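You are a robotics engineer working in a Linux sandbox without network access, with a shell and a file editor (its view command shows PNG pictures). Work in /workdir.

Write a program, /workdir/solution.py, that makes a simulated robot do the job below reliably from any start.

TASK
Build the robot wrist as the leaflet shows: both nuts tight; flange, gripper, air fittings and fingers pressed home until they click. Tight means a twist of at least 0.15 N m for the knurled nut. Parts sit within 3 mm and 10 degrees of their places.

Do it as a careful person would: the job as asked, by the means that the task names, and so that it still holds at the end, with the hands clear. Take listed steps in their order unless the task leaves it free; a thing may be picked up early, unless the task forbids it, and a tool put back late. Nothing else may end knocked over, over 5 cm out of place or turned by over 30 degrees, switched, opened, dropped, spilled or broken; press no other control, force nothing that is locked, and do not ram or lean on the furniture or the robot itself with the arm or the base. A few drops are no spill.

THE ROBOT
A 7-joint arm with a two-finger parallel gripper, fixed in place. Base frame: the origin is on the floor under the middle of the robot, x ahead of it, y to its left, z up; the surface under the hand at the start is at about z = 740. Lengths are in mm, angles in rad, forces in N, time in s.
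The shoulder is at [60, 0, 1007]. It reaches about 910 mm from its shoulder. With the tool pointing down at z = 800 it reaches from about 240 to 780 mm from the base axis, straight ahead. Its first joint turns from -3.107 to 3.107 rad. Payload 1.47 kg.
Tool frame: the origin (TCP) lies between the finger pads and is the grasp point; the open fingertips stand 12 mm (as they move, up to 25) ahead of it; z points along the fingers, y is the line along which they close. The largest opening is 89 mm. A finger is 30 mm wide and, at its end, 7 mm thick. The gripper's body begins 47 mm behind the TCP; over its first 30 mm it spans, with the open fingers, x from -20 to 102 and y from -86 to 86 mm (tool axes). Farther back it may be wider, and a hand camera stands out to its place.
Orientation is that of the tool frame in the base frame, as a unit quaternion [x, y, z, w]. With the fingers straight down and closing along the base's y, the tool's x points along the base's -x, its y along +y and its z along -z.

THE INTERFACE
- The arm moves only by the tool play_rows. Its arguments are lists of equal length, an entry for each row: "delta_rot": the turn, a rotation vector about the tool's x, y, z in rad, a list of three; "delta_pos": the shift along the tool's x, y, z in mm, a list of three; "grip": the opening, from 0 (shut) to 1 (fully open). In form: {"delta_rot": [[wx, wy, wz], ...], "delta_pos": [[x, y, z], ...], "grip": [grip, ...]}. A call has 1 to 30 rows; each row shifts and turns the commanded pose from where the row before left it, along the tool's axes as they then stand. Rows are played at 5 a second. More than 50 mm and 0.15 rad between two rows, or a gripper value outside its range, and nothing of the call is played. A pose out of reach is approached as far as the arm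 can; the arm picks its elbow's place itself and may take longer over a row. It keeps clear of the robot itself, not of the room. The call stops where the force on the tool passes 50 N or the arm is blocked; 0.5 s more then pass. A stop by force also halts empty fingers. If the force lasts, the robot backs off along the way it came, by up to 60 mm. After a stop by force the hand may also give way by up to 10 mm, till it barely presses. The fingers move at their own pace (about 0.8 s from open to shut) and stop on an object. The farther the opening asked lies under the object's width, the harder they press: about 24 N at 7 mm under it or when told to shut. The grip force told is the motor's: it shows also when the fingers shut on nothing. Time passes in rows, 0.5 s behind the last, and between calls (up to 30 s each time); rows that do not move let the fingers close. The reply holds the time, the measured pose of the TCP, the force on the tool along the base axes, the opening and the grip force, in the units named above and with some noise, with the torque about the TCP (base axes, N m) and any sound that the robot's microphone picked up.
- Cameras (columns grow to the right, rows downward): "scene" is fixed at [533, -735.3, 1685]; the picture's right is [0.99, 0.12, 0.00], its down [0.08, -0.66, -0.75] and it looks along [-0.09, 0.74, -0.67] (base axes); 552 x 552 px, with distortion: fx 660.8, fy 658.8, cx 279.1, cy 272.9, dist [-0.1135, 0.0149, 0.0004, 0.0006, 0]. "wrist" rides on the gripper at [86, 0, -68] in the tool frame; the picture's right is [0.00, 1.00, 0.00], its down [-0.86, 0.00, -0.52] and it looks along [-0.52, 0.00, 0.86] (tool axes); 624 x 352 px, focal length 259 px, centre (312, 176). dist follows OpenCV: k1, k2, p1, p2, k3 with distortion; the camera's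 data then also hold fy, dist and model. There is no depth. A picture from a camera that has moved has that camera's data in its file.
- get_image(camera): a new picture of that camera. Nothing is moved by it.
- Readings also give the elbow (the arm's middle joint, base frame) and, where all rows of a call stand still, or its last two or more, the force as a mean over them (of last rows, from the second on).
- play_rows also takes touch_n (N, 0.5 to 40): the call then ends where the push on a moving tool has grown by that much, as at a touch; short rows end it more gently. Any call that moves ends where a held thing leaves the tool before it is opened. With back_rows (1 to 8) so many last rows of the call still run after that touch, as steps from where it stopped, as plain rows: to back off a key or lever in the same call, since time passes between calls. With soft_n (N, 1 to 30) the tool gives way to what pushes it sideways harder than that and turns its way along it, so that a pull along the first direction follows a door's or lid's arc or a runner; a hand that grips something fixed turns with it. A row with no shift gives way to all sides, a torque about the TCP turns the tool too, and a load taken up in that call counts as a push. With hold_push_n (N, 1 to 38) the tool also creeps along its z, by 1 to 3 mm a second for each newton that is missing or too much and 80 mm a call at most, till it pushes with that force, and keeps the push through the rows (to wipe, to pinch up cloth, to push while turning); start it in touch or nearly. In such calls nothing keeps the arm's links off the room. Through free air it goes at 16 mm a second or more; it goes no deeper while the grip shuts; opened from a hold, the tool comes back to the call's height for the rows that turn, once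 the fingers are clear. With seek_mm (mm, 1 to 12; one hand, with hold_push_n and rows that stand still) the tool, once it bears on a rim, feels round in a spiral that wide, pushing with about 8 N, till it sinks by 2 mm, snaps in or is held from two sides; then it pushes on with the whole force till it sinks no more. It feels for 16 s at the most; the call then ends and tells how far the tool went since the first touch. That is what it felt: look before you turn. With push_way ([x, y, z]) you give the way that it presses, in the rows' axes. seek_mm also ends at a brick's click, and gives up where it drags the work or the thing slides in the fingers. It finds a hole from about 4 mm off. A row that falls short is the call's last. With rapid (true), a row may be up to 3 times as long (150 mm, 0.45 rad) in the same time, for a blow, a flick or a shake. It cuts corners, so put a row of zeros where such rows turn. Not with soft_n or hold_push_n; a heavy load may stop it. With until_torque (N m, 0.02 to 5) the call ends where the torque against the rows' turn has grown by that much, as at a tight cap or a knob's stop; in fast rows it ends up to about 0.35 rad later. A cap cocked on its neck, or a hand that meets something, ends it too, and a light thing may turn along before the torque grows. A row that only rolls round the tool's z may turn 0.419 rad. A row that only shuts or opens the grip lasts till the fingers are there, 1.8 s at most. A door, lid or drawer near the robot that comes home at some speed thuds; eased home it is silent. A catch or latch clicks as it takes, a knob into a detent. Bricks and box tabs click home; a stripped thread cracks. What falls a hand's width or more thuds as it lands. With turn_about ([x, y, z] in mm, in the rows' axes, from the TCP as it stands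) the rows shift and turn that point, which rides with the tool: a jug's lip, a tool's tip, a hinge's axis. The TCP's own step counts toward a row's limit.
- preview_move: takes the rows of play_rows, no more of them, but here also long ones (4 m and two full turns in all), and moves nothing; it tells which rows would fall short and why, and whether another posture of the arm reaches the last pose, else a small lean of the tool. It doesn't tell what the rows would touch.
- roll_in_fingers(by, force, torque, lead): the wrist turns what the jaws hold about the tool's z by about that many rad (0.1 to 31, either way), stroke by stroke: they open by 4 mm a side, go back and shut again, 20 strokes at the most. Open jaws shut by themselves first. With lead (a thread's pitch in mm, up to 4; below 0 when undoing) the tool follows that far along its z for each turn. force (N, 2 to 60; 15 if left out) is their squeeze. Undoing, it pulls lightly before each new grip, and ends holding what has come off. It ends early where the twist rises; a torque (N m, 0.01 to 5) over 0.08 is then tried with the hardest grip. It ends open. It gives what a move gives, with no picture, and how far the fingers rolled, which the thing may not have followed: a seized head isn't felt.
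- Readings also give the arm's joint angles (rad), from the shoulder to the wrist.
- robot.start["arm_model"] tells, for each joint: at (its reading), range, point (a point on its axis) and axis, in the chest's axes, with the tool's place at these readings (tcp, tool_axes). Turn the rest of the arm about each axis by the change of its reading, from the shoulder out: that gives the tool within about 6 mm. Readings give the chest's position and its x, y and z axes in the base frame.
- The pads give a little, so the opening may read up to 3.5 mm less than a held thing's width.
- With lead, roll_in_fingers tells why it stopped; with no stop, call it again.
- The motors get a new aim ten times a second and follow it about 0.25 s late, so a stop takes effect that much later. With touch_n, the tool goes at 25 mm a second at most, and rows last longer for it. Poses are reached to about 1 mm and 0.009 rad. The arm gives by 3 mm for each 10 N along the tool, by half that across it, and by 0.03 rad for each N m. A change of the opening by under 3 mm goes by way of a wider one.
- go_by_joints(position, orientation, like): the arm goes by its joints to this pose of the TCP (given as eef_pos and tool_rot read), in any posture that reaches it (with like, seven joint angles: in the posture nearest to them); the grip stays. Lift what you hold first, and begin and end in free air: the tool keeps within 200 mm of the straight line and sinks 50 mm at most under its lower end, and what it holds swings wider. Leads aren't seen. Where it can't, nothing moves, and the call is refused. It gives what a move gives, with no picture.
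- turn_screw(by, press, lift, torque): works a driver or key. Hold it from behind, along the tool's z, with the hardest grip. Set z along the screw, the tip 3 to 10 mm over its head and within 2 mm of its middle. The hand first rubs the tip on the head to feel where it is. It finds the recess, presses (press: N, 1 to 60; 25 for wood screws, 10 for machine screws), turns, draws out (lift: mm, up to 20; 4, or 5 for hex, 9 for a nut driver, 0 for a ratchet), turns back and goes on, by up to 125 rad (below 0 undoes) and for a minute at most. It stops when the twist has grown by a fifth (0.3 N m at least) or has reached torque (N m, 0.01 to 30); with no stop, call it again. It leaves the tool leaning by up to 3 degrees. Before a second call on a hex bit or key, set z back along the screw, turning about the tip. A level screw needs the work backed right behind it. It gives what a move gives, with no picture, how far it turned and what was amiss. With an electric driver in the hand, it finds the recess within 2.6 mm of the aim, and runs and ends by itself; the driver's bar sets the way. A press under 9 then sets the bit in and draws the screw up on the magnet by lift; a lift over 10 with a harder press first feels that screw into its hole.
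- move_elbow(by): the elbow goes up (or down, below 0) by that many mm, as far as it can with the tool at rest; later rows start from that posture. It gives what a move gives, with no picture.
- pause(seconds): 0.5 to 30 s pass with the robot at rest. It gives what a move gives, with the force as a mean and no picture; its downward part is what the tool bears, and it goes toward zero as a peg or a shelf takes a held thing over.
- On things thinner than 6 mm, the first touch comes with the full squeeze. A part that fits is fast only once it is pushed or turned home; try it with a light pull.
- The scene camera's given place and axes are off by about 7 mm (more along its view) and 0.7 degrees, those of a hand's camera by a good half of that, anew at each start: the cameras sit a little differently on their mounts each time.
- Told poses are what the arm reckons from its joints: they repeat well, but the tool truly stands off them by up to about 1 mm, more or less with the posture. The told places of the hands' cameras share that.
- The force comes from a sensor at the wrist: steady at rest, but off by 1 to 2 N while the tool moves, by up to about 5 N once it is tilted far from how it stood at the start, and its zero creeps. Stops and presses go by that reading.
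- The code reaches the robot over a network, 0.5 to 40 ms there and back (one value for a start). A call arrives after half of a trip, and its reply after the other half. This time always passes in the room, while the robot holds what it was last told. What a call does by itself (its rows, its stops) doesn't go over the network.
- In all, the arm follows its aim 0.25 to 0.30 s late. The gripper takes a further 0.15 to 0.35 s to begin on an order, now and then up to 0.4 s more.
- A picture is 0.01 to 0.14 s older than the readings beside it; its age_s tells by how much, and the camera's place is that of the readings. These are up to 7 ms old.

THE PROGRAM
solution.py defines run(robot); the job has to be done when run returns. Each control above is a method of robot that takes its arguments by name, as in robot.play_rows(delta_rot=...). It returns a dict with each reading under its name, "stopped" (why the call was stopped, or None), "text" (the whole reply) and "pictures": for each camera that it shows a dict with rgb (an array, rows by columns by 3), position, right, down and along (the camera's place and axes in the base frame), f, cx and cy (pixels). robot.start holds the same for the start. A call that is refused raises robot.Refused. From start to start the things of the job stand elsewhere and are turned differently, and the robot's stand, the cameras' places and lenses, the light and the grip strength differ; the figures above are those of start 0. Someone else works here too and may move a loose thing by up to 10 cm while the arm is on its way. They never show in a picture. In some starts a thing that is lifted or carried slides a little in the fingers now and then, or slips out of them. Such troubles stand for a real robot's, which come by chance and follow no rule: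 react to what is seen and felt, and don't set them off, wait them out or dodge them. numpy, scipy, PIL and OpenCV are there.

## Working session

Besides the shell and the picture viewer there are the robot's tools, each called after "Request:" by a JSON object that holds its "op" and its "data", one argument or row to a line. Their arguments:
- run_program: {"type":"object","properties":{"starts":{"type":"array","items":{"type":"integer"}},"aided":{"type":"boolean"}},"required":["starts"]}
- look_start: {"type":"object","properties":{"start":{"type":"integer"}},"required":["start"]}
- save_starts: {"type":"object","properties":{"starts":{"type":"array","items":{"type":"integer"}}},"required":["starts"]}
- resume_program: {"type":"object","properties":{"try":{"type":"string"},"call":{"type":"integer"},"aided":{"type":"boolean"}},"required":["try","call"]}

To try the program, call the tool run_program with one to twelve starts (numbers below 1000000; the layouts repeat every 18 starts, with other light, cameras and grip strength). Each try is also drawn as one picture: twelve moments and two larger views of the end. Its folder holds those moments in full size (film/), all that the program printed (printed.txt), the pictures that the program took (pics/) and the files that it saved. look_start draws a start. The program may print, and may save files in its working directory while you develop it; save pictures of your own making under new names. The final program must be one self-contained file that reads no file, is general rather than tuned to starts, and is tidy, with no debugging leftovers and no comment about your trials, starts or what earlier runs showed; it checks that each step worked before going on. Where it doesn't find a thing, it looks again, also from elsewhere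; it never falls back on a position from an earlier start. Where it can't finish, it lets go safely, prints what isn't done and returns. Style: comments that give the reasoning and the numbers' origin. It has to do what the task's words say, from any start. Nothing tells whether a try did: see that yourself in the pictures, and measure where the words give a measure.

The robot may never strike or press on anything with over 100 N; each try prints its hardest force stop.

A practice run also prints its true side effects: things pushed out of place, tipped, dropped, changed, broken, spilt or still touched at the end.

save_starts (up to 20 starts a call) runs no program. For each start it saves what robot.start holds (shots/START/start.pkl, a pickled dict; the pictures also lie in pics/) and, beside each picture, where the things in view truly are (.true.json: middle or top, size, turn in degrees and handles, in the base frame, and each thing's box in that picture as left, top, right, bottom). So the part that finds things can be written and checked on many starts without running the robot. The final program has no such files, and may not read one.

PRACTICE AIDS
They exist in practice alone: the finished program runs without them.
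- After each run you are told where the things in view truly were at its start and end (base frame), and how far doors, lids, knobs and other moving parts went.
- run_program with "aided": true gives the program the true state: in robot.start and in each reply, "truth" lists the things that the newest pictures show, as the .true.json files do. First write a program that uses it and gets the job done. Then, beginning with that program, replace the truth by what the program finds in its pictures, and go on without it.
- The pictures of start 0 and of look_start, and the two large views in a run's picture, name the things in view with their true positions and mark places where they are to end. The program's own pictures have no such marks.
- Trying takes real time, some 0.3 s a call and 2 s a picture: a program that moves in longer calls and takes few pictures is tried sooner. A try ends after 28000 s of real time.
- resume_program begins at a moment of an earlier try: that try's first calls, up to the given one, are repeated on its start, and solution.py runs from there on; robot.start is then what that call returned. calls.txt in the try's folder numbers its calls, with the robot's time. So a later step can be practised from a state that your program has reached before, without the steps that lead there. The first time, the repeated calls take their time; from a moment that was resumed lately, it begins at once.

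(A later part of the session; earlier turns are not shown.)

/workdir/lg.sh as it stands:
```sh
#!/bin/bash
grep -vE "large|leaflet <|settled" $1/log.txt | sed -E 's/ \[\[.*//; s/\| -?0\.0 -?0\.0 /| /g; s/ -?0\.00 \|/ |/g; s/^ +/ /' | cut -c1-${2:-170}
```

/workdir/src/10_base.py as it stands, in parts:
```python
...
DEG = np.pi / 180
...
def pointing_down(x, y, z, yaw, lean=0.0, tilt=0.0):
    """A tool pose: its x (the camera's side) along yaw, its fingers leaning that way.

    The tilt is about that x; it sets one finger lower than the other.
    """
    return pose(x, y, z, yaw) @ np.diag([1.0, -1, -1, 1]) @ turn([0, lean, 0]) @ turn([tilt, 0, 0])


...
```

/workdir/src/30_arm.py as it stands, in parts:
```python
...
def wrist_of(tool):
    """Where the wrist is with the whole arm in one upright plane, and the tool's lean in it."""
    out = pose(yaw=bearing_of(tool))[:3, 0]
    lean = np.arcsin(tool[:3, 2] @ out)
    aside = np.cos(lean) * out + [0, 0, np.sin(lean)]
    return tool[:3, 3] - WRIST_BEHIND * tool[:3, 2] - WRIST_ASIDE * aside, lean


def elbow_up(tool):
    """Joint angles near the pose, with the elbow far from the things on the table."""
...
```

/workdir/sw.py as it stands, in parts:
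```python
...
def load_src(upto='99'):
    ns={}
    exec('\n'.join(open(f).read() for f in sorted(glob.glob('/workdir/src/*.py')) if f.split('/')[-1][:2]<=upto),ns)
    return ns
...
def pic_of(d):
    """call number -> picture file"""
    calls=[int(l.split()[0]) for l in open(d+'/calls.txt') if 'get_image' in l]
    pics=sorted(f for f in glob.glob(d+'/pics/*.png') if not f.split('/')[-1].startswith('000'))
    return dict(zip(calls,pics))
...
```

```bash
cd /workdir && echo ==== 3;  ./lg.sh runs/022_start3 150 | sed -n '/STEP 5/,$p' | grep -v "truth" | head -120
```

```text
==== 3
STEP 5 shaft coupling call 141 t 271.90
 seen <0.67 -1.72 | 34.9> 1.00
 grip: lean 0.00 -0.00 roll -15.00 room 1.42 True
 route 5 [62 69]
TROUBLE shaft coupling the fingers met something on their way down <417.50 210.60 780.40 | 166.1 69.4 0.0> 283.40
STOCK missing [] strays [] least 0.60 cpu 37
 seen <-1.12 -1.36 | -25.1> 1.00
 grip: lean 0.00 -0.00 roll -15.00 room 1.47 True
 route 5 [62 69]
TROUBLE shaft coupling the fingers met something on their way down <417.10 210.80 780.50 | 166.0 69.7 0.0> 336.70
STOCK missing [] strays [] least 0.60 cpu 45
 seen <-1.12 -1.24 | -26.1> 1.00
 grip: lean 0.00 -0.00 roll -15.00 room 1.47 True
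 route 5 [62 69]
TROUBLE shaft coupling the fingers met something on their way down <417.40 210.80 780.50 | 165.9 69.8 0.0> 389.60
STOCK missing [] strays [] least 0.49 cpu 53
 seen <-1.47 2.37 | -1.1> 0.79
 seen <0.03 -0.11 | 6.3> 1.00
 grip: lean 0.00 -0.00 roll -15.00 room 1.47 True
 route 5 [62 69]
TROUBLE shaft coupling the fingers met something on their way down <416.90 210.70 780.50 | 166.1 69.4 0.0> 454.60
STOCK missing [] strays [] least 0.58 cpu 62
 seen <0.41 -1.84 | 34.4> 1.00
 grip: lean 0.00 -0.00 roll 0.00 room 1.47 True
 route 5 [62 69]
 gripped 19.60 28.20 [-0.32  0.16 -0.01] <-0.02 0.37 0.55 | -0.1 0.1 0.0>
 landing 5.87 -33.40
 route 13 [ 82  82  55 132 165]
 frame <0.43 0.15 | -0.1> 1.00
 touch [ 0.27 -0.67  9.6 ] [-0.4  0.  -0.5]
 push 8 {'seek_mm': 2.5} [-1.85 -0.35  7.36] {'the tool went since the first touch': [0.2, 1.1, 0.0]}
 now [0.7  0.77 1.  ]
 frame <-0.23 -0.06 | -0.0> 1.00
 fitted <-0.31 0.23 | 2.8> 0.90 latched 0
STEP 6 output shaft call 326 t 544.00
 seen <-0.27 0.51 | -44.2> 0.70
 grip: lean 0.00 -0.00 roll -15.00 room 26.48 True
 route 5 [76 83]
 gripped 9.60 28.30 [-0.4   0.18 -0.16] <0.21 0.15 0.26 | 0.1 0.1 -0.2>
 landing 5.65 10.59
 route 13 [ 61  61  61  94 172]
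 frame <0.24 -0.22 | 0.1> 0.99
 touch [0.66 0.47 8.9 ] [0.2 0.3 0.3]
 push 8 {'seek_mm': 2.5} [-0.72 -0.56  5.19] {'stopped': 'stopped in row 5: it sank and bears again, or is held from two sides; ', 'the tool went sinc
 now [ 0.41  0.77 -0.  ]
 frame <-0.10 0.08 | -0.1> 0.99
 fitted <-0.53 -0.57 | 6.4> 0.78 latched 0
STEP 7 short spacer call 343 t 576.40
 seen <0.30 0.16 | 0.0> 0.99
 grip: lean 0.00 -0.00 roll 0.00 room 27.26 True
 route 5 [87 87]
 gripped 18.10 28.00 [-0.29  0.45  0.07] <0.62 0.25 -0.25 | 0.1 0.1 -0.0>
 landing 7.66 1.69
 route 26 [ 49  59  59  59  59  75  75  84 134]
 [stopped 351] stopped in row 12: the held thing left the tool; the commanded pose is now the measured one
TROUBLE short spacer the arm stopped on its way: stopped in row 12: the held thing left the tool; the commanded pose is now the measured one <410.30 4
STOCK missing [] strays [] least 0.54 cpu 70
 seen <-1.09 -0.52 | -0.0> 0.97
 grip: lean 0.00 -0.00 roll -45.00 room 21.37 True
 route 5 [62 68]
 gripped 18.10 27.80 [-0.39  0.46 -0.04] <0.41 -0.35 -0.75 | 0.2 -0.1 -0.1>
 landing 7.03 -5.19
 route 9 [ 75  50 105]
 frame <0.03 -0.06 | -0.2> 0.97
 touch [-0.   0.2 46.8] [-0.6 -0.1  0.3]
 push 8 {'seek_mm': 2.5} [-0.91 -0.19  2.36] {'stopped': 'stopped in row 5: it sank and bears again, or is held from two sides; ', 'the tool went sinc
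 now [ 0.04 -0.5  -0.  ]
 frame <0.08 0.02 | 0.0> 0.99
 fitted <0.47 -0.03 | -0.0> 0.96 latched 0
STEP 8 short spacer call 403 t 665.90
 seen <0.00 -7.85 -5.16 | 0.0> 0.00
TROUBLE short spacer it is not where it was <242.00 461.90 948.80 | -79.2 -46.2 30.9> 671.90
STOCK missing [] strays [] least 0.50 cpu 78
 seen <-4.29 0.28 | -0.0> 0.64
 grip: lean 0.00 -0.00 roll 90.00 room 11.95 True
 route 5 [87 68]
 gripped 17.80 27.90 [-0.29  0.08  0.15] <0.25 -0.07 0.15 | -0.0 -0.1 -0.2>
 landing 8.27 -4.65
 route 23 [ 59  59  59  72  76  49  86 156]
 frame <0.50 -0.29 | -0.1> 0.95
 touch [-0.03 -0.29 48.5 ] [-0.6  0.   0.9]
 push 8 {'seek_mm': 2.5} [-1.07 -1.    7.74] {'stopped': 'stopped in row 5: the force on the tool passed its limit at 50 N (the ', 'the tool went sinc
 now [-5.5   8.79 44.3 ]
 touch [ 0.39  0.32 48.2 ] [-0.3  0.2  1. ]
 push 8 {'seek_mm': 2.5} [ 0.08 -1.52  7.62] {'the tool went since the first touch': [-0.1, -15.5, -4.0], 'stops so far': '1, the hardest at 50 N'}
 now [  1.25 -14.94  44.2 ]
TROUBLE short spacer it stops 44 mm over its seat <679.80 245.70 877.30 | -175.0 -42.0 -1.4> 765.30
 route 24 [162 139  85  49  59  59  59  59]
 touch [ 0.33  0.34 -0.1 ] [-0.2 -0.1  0.6]
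STOCK missing [] strays [] least 0.57 cpu 87
 seen <0.00 3.29 2.52 | 0.0> 0.00
TROUBLE short spacer it is not where it was <355.30 385.60 887.90 | 80.1 44.5 32.5> 827.60
STOCK missing [] strays [] least 0.23 cpu 95
 seen <0.00 -7.85 -5.16 | 0.0> 0.00
TROUBLE short spacer it is not where it was <242.00 462.50 948.60 | -78.9 -46.1 31.3> 874.80
STOCK missing [] strays [] least 0.14 cpu 104
 seen <0.00 -6.13 -6.61 | 0.0> 0.00
TROUBLE short spacer it is not where it was <242.40 462.20 948.80 | -79.0 -46.0 30.8> 927.30
STOCK missing [] strays [] least 0.15 cpu 113
 seen <-3.50 2.16 | 0.0> 0.53
 grip: lean 0.00 -0.00 roll 90.00 room 12.75 True
 route 5 [87 68]
 gripped 17.80 27.20 [-0.01  0.11  0.27] <-0.02 0.04 -0.15 | -0.0 -0.1 -0.1>
 landing 7.79 -4.63
 route 23 [ 59  59  59  72  76  49  86 156]
 frame <0.30 0.03 | -0.1> 0.93
 touch [ 0.55 -0.19 48.4 ] [-0.2  0.   1. ]
 push 8 {'seek_mm': 2.5} [-1.17  0.37  7.92] {'the tool went since the first touch': [-4.7, 9.1, -4.4], 'stops so far': '1, the hardest at 50 N'}
 now [-3.71  8.81 44.  ]
 touch [-0.1  -0.43 48.2 ] [-0.5 -0.1  1.1]
 push 8 {'seek_mm': 2.5} [ 0.41 -2.69  7.86] {'the tool went since the first touch': [2.7, -8.9, -4.0], 'stops so far': '1, the hardest at 50 N'}
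 now [ 3.12 -9.26 44.2 ]
TROUBLE short spacer it stops 44 mm over its seat <682.40 251.50 877.60 | 174.2 44.2 -0.4> 1035.00
FAILED Traceback (most recent call last):
 File "solution.py", line 1784, in run
 job.step(*STEPS[k])
 ~~~~~~~~^^^^^^^^^^^
 File "solution.py", line 1704, in step
 self.persist(name, self.add, name, *place)
 ~~~~~~~~~~~~^^^^^^^^^^^^^^^^^^^^^^^^^^^^^^
```

```bash
cd /workdir && echo ==== 6; ./lg.sh runs/022_start6 150 | sed -n '/STEP 2/,/STEP 3/p'; echo ==== 8;  ./lg.sh runs/022_start8 150 | grep -v truth | sed -n '/STEP 7/,/STEP 10/p;/STEP 15/,$p' | head -130; cd runs; python3 -c "
import cv2,numpy as np
ims=[cv2.imread(f'022_start{n}/shown.png') for n in (3,6,8)]
cv2.imwrite('../tmp/a.png',np.vstack(ims))"
```

```text
==== 6
STEP 2 long spacer call 98 t 198.00
 seen <0.00 -0.94 | 0.0> 0.90
 grip: lean 0.00 -0.00 roll 0.00 room 50.00 True
 route 5 [76 83]
 gripped 18.00 27.50 [-0.06 -0.06  0.34] <0.53 -0.07 -0.05 | 0.1 0.1 -0.1>
 landing 6.76 66.39
 route 15 [ 71  71  86 112 151]
 [stopped 106] stopped in row 17: the held thing left the tool; the commanded pose is now the measured one
TROUBLE long spacer the arm stopped on its way: stopped in row 17: the held thing left the tool; the commanded pose is now the measured one <500.30 37
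STOCK missing [] strays [] least 0.58 cpu 43
 seen <0.13 -0.25 | 0.0> 0.92
 grip: lean 0.00 -0.00 roll 0.00 room 21.96 True
 route 5 [76 83]
 gripped 18.00 27.60 [-0.1  -0.28  0.43] <-0.13 0.24 0.35 | 0.2 -0.1 -0.0>
 landing 7.15 62.93
 route 14 [ 71  71  89 108 156]
 frame <-0.04 -0.04 | -0.0> 0.99
 touch [ 0.72 -0.12 90.7 ] [0.2 0.  0.4]
 push 8 {'seek_mm': 2.5} [-0.07 -0.12  0.2 ] {}
 now [ 0.42 -0.22 10.6 ]
 touch [ 0.6 -0.1  0.1] [ 0.  -0.1  0.8]
 frame <0.01 0.06 | 0.0> 0.98
 fitted <-0.11 0.94 | -0.0> 0.56 latched 0
 truth
STEP 3 long spacer call 159 t 303.90
==== 8
STEP 7 short spacer call 184 t 394.80
 seen <-0.51 -0.69 | 0.0> 0.84
 grip: lean 0.00 -0.00 roll -150.00 room 18.92 True
 route 3 [68]
 gripped 18.00 28.50 [ 0.48 -0.18  0.  ] <-0.11 0.34 0.05 | -0.0 0.2 0.0>
 landing 8.02 2.78
 route 31 [ 49  49  59  59  59  55  72 108 137 160 160]
 [stopped 192] stopped in row 7: the held thing left the tool; the commanded pose is now the measured one
TROUBLE short spacer the arm stopped on its way: stopped in row 7: the held thing left the tool; the commanded pose is now the measured one <566.60 45
STOCK missing [] strays [] least 0.61 cpu 39
 seen <0.20 1.01 | 0.0> 0.99
 grip: lean 0.00 -0.00 roll -60.00 room 11.00 True
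 route 5 [146  74]
 gripped 17.70 28.00 [ 0.38 -0.35 -0.32] <0.16 -0.28 -0.55 | 0.1 -0.1 -0.2>
 landing 7.25 2.91
 route 14 [ 62  59  92 139 161]
 frame <-0.51 -0.28 | -0.0> 0.89
 touch [ 0.21  0.19 23.7 ] [ 0.2 -0.5  0.3]
 push 8 {'seek_mm': 2.5} [-0.47 -0.74  2.78] {'stopped': 'stopped in row 5: it sank and bears again, or is held from two sides; ', 'the tool went sinc
 now [-0.39  0.19  0.2 ]
 frame <0.13 0.33 | -0.0> 0.98
 fitted <0.04 -0.20 | -0.0> 0.65 latched 0
STEP 8 short spacer call 243 t 484.20
 seen <0.51 -1.71 | -0.0> 0.94
 grip: lean 0.00 -0.00 roll 90.00 room 8.55 True
 route 5 [87 87]
 gripped 18.00 27.90 [ 0.23  0.11 -0.16] <0.23 0.40 -0.45 | 0.1>
 landing 7.34 -0.57
 route 19 [ 91  56  49  52  86 109 160]
 frame <0.24 -0.24 | 0.1> 0.99
 touch [ 0.13 -0.03 46.7 ] [ 0.3 -0.2 -0.2]
 push 8 {'seek_mm': 2.5} [-0.51 -0.9   1.7 ] {'stopped': 'stopped in row 5: it sank and bears again, or is held from two sides; ', 'the tool went sinc
 now [-0.28 -0.17  0.1 ]
 frame <-0.11 0.18 | -0.0> 1.00
 fitted <-0.48 -0.25 | 0.0> 0.78 latched 0
STEP 9 bearing plate call 259 t 517.10
 seen <-1.40 -1.81 | 1.4> 0.61
 grip: lean 0.00 6.00 roll 82.62 room 2.75 True
 route 2 [62]
 gripped 52.50 27.60 [ 0.31 -0.06 -0.56] <-0.13 0.36 0.69 | -0.1 -0.0 -0.1>
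 landing 2.44 -2.17
 route 21 [ 58  58  56  51  66 153 159]
 frame <-0.37 0.14 | -0.1> 0.97
 touch [ 0.08  0.23 -0.02] [ 0.6 -0.2  0.1]
 frame <-0.06 -0.15 | 0.1> 0.99
 fitted <0.52 -0.47 | -0.1> 0.61 latched 0
STEP 10 ball bearing call 274 t 548.60
STEP 15 air fitting call 360 t 711.50
 seen <-0.10 -1.34 | 0.0> 0.84
 grip: lean 0.00 -0.00 roll 0.00 room 41.05 True
 route 5 [75 66]
 gripped 11.90 27.70 [ 0.35 -0.11 -0.09] <0.44 0.42 -0.06 | 0.2 -0.0 0.0>
 landing 13.36 3.22
 route 21 [ 54  54  54  54  55 115 187]
 frame <0.25 -0.20 | -0.0> 1.00
 touch [0.13 0.14 5.1 ] [ 0.1 -0.3  0.3]
 [heard 372] snap
 push 8 {'seek_mm': 2.5} [-0.72 -0.22  4.23] {'stopped': 'stopped in row 5: it sank and bears again, or is held from two sides; ', 'the tool went sinc
 now [ 0.06  0.68 -0.1 ]
 frame <0.03 -0.02 | -0.1> 1.00
 fitted <-0.64 -0.16 | -0.0> 0.69 latched 3
STEP 16 air fitting call 376 t 742.20
 seen <1.26 -1.26 | -0.0> 0.87
 grip: lean 0.00 -0.00 roll 0.00 room 50.00 True
 route 5 [59 66]
 gripped 11.90 28.00 [ 0.34  0.   -0.27] <-0.11 -0.12 0.14 | 0.2 -0.0 -0.1>
 landing 14.58 -0.02
 route 31 [ 54  54  54  54  54  54  54  54  69 143 207]
 [stopped 384] stopped in row 12: the held thing left the tool; the commanded pose is now the measured one
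TROUBLE air fitting the arm stopped on its way: stopped in row 12: the held thing left the tool; the commanded pose is now the measured one <150.30 46
STOCK missing [] strays [] least 0.47 cpu 50
 seen <-3.77 1.01 | -0.0> 0.56
 grip: lean 0.00 -0.00 roll 0.00 room 50.00 True
 route 5 [59 66]
 gripped 11.60 28.00 [ 0.29 -0.3  -0.11] <-0.18 0.03 0.24 | 0.2 -0.0 -0.1>
 landing 15.14 5.14
 route 26 [ 53  53  53  79  53  53  61 129 189]
 frame <0.39 0.05 | -0.3> 0.99
 touch [0.37 0.58 7.1 ] [ 0.4 -0.4  0.8]
 push 8 {'seek_mm': 2.5} [ 0.76 -0.9   7.55] {'the tool went since the first touch': [2.5, 0.2, -0.4]}
 now [3.91 1.31 6.6 ]
 touch [ 0.15 -0.11  7.3 ] [ 0.6 -0.2  0.1]
 push 8 {'seek_mm': 2.5} [ 0.98 -1.16  7.67] {'the tool went since the first touch': [2.0, 2.6, 0.0]}
 now [3.74 2.14 6.8 ]
TROUBLE air fitting it stops 7 mm over its seat <535.90 305.00 915.20 | -174.7 -42.4 -0.7> 864.70
 route 27 [209 195 129  53  53  53  53  53  53]
 touch [0.12 1.15 0.1 ] [ 0.7 -0.2  0.3]
STOCK missing [] strays [] least 0.46 cpu 57
 seen <-1.83 0.47 | 0.0> 0.54
 grip: lean 0.00 -0.00 roll 0.00 room 50.00 True
 route 5 [59 66]
 gripped 11.60 27.60 [ 0.3  -0.26 -0.05] <-0.30 0.16 -0.06 | 0.1 0.1 -0.1>
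 landing 13.58 -9.89
 route 26 [ 54  54  54  54  54  54  54 129 187]
 frame <-0.16 0.09 | -0.1> 1.00
 touch [0.01 0.19 7.  ] [ 0.5 -0.3  0. ]
 push 8 {'seek_mm': 2.5} [ 0.61 -1.02  7.6 ] {'the tool went since the first touch': [1.1, 1.2, -0.3]}
 now [2.57 1.73 6.4 ]
 touch [ 0.24 -0.14  6.9 ] [0.3 0.1 0.4]
 push 8 {'seek_mm': 2.5} [ 0.84 -1.16  7.58] {'the tool went since the first touch': [1.4, 1.7, -0.2]}
 now [2.68 1.46 6.4 ]
TROUBLE air fitting it stops 6 mm over its seat <534.60 304.00 915.10 | -167.8 -64.8 -0.2> 990.10
 route 27 [205 195 120  54  54  54  54  54  54]
 touch [ 0.17  0.55 -0.2 ] [ 0.2 -0.3  0.4]
STOCK missing [] strays [] least 0.49 cpu 64
 seen <-1.18 0.95 | -0.0> 0.57
 grip: lean 0.00 -0.00 roll 0.00 room 50.00 True
 route 5 [59 66]
 gripped 11.60 28.10 [ 0.29 -0.29 -0.16] <-0.13 0.48 -0.06 | 0.2 -0.2 0.2>
 landing 13.66 5.47
 route 26 [ 54  54  54  70  54  54  61 129 189]
 frame <0.14 0.27 | -0.3> 1.00
 touch [1.   0.48 7.1 ] [ 0.5 -0.5  1.9]
 push 8 {'seek_mm': 2.5} [ 0.76 -0.92  7.46] {'the tool went since the first touch': [2.6, 0.0, -0.5]}
 now [3.93 0.48 6.5 ]
 touch [0.34 0.05 6.8 ] [ 0.5 -0.1  0.2]
 push 8 {'seek_mm': 2.5} [ 0.68 -0.88  7.6 ] {'the tool went since the first touch': [-0.3, 2.4, 0.0]}
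 now [1.61 2.25 6.8 ]
TROUBLE air fitting it stops 7 mm over its seat <533.50 305.50 915.50 | 174.6 42.8 0.4> 1115.40
 route 27 [210 195 129  54  54  54  54  54  54]
 touch [ 0.56  0.61 -0.  ] [ 0.3 -0.4  0.4]
STOCK missing [] strays [] least 0.53 cpu 71
 seen <-1.51 0.07 | 0.0> 0.62
 grip: lean 0.00 -0.00 roll 0.00 room 50.00 True
 route 5 [59 66]
 gripped 11.60 27.80 [ 0.43 -0.17  0.07] <0.60 0.43 -0.16 | -0.0 -0.2 0.2>
 landing 13.10 5.55
 route 26 [ 54  54  54  54  54  54  57 129 187]
 frame <0.22 0.21 | -0.4> 0.99
 touch [-0.18  0.75  6.9 ] [ 0.6 -0.4  0.9]
```

View /workdir/tmp/a.png

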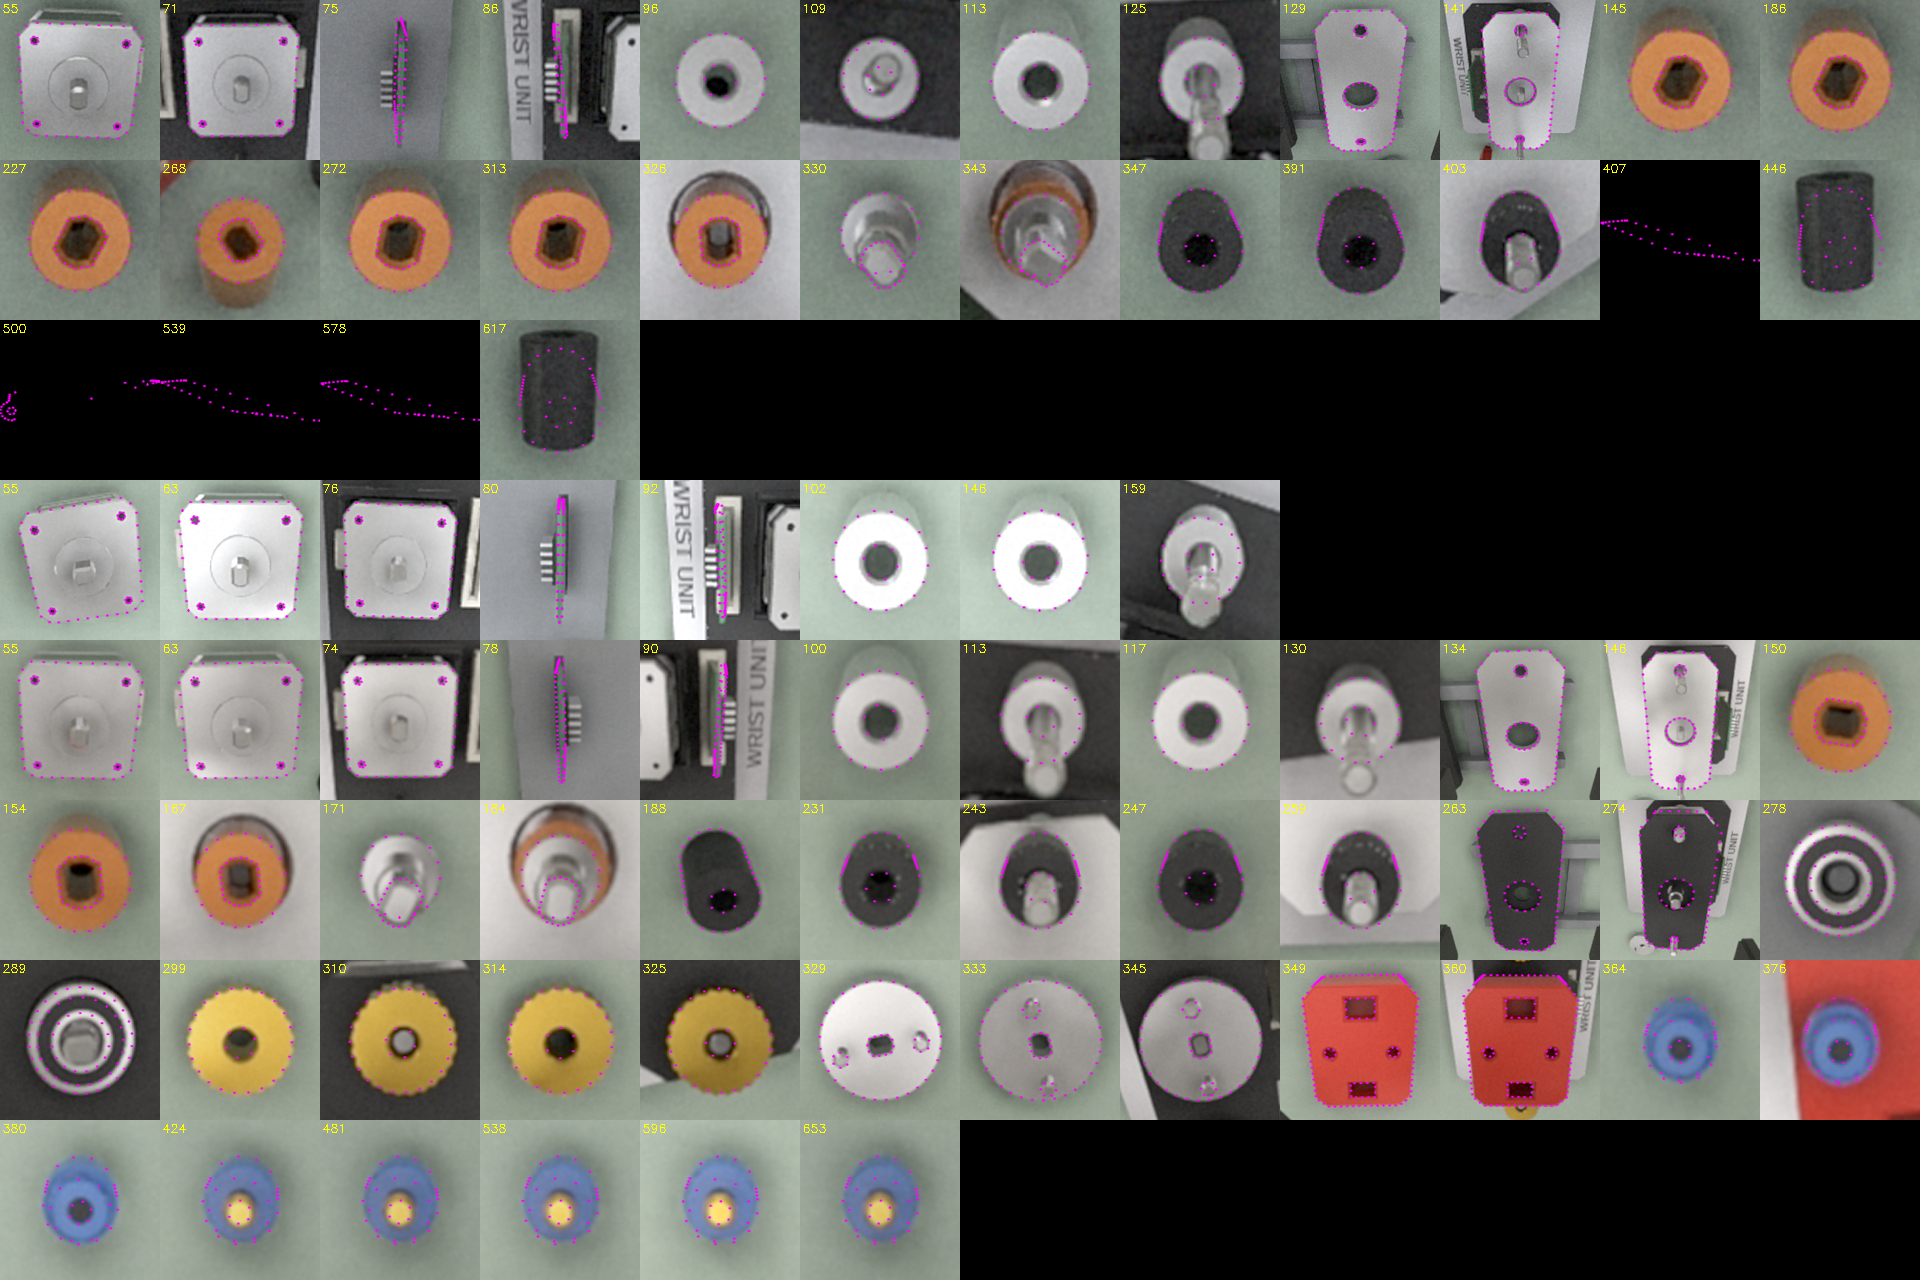

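```bash
cd /workdir && python3 - <<'EOF'
from sw import *
ns=load_src('30'); globals().update(ns)
for lean in (55,60,63):
  for r in (400,440,480,520,560,620,700):
    T=pointing_down(60+r,0,765,0,lean*DEG); q=elbow_up(T); w=wrist_of(T)[0]
    print(lean,r,np.round(q,2),'wrist',w.round())
EOF
```

```text
55 400 [ 0.    0.75  0.    2.86  0.   -1.43  0.  ] wrist [214.   0. 844.]
55 440 [ 0.    0.72  0.    2.76  0.   -1.29  0.  ] wrist [254.   0. 844.]
55 480 [ 0.    0.71  0.    2.65  0.   -1.17  0.  ] wrist [294.   0. 844.]
55 520 [ 0.    0.72  0.    2.53  0.   -1.06  0.  ] wrist [334.   0. 844.]
55 560 [ 0.    0.74  0.    2.4   0.   -0.96  0.  ] wrist [374.   0. 844.]
55 620 [ 0.    0.81  0.    2.19  0.   -0.81  0.  ] wrist [434.   0. 844.]
55 700 [ 0.    0.93  0.    1.87  0.   -0.62  0.  ] wrist [514.   0. 844.]
60 400 [ 0.    0.87  0.    2.81  0.   -1.59  0.  ] wrist [208.   0. 823.]
60 440 [ 0.    0.82  0.    2.72  0.   -1.45  0.  ] wrist [248.   0. 823.]
60 480 [ 0.    0.8   0.    2.62  0.   -1.32  0.  ] wrist [288.   0. 823.]
60 520 [ 0.    0.8   0.    2.5   0.   -1.21  0.  ] wrist [328.   0. 823.]
60 560 [ 0.    0.82  0.    2.38  0.   -1.1   0.  ] wrist [368.   0. 823.]
60 620 [ 0.    0.87  0.    2.18  0.   -0.95  0.  ] wrist [428.   0. 823.]
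60 700 [ 0.    0.98  0.    1.86  0.   -0.75  0.  ] wrist [508.   0. 823.]
63 400 [ 0.    0.93  0.    2.78  0.   -1.68  0.  ] wrist [205.   0. 809.]
63 440 [ 0.    0.88  0.    2.7   0.   -1.54  0.  ] wrist [245.   0. 809.]
63 480 [ 0.    0.86  0.    2.59  0.   -1.41  0.  ] wrist [285.   0. 809.]
63 520 [ 0.    0.85  0.    2.48  0.   -1.29  0.  ] wrist [325.   0. 809.]
63 560 [ 0.    0.86  0.    2.36  0.   -1.18  0.  ] wrist [365.   0. 809.]
63 620 [ 0.    0.91  0.    2.16  0.   -1.03  0.  ] wrist [425.   0. 809.]
63 700 [ 0.    1.01  0.    1.85  0.   -0.82  0.  ] wrist [505.   0. 809.]
```

```bash
cd /workdir && grep -h "TROUBLE.*left the tool" runs/022_start*/log.txt | sed 's/.*measured one//' ; python3 - <<'EOF'
import cv2,numpy as np
from sw import *
ims=[]
for d,c in (('runs/022_start3',446),('runs/022_start8',424),('runs/022_start6',146),('runs/022_start8',231)):
    f=pic_of(d)[c]; ims.append(cv2.imread(f)); print(json.load(open(f[:-4]+'.json'))['position'])
cv2.imwrite('tmp/a.png',np.vstack([np.hstack(ims[:2]),np.hstack(ims[2:])]))
EOF
```

```text
 <410.30 400.00 800.50 | 164.2 73.7 0.5> 592.90
 <500.30 376.40 900.70 | -175.7 37.5 -0.2> 214.70
 <566.60 452.60 791.30 | -9.4 -179.8 -0.5> 410.10
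 <150.30 464.00 794.10 | -138.6 -114.5 -0.2> 759.40
[363.5, 461.8, 878.6]
[141.2, 553.9, 866.2]
[338.0, 292.5, 883.0]
[594.9, 474.7, 899.2]
```

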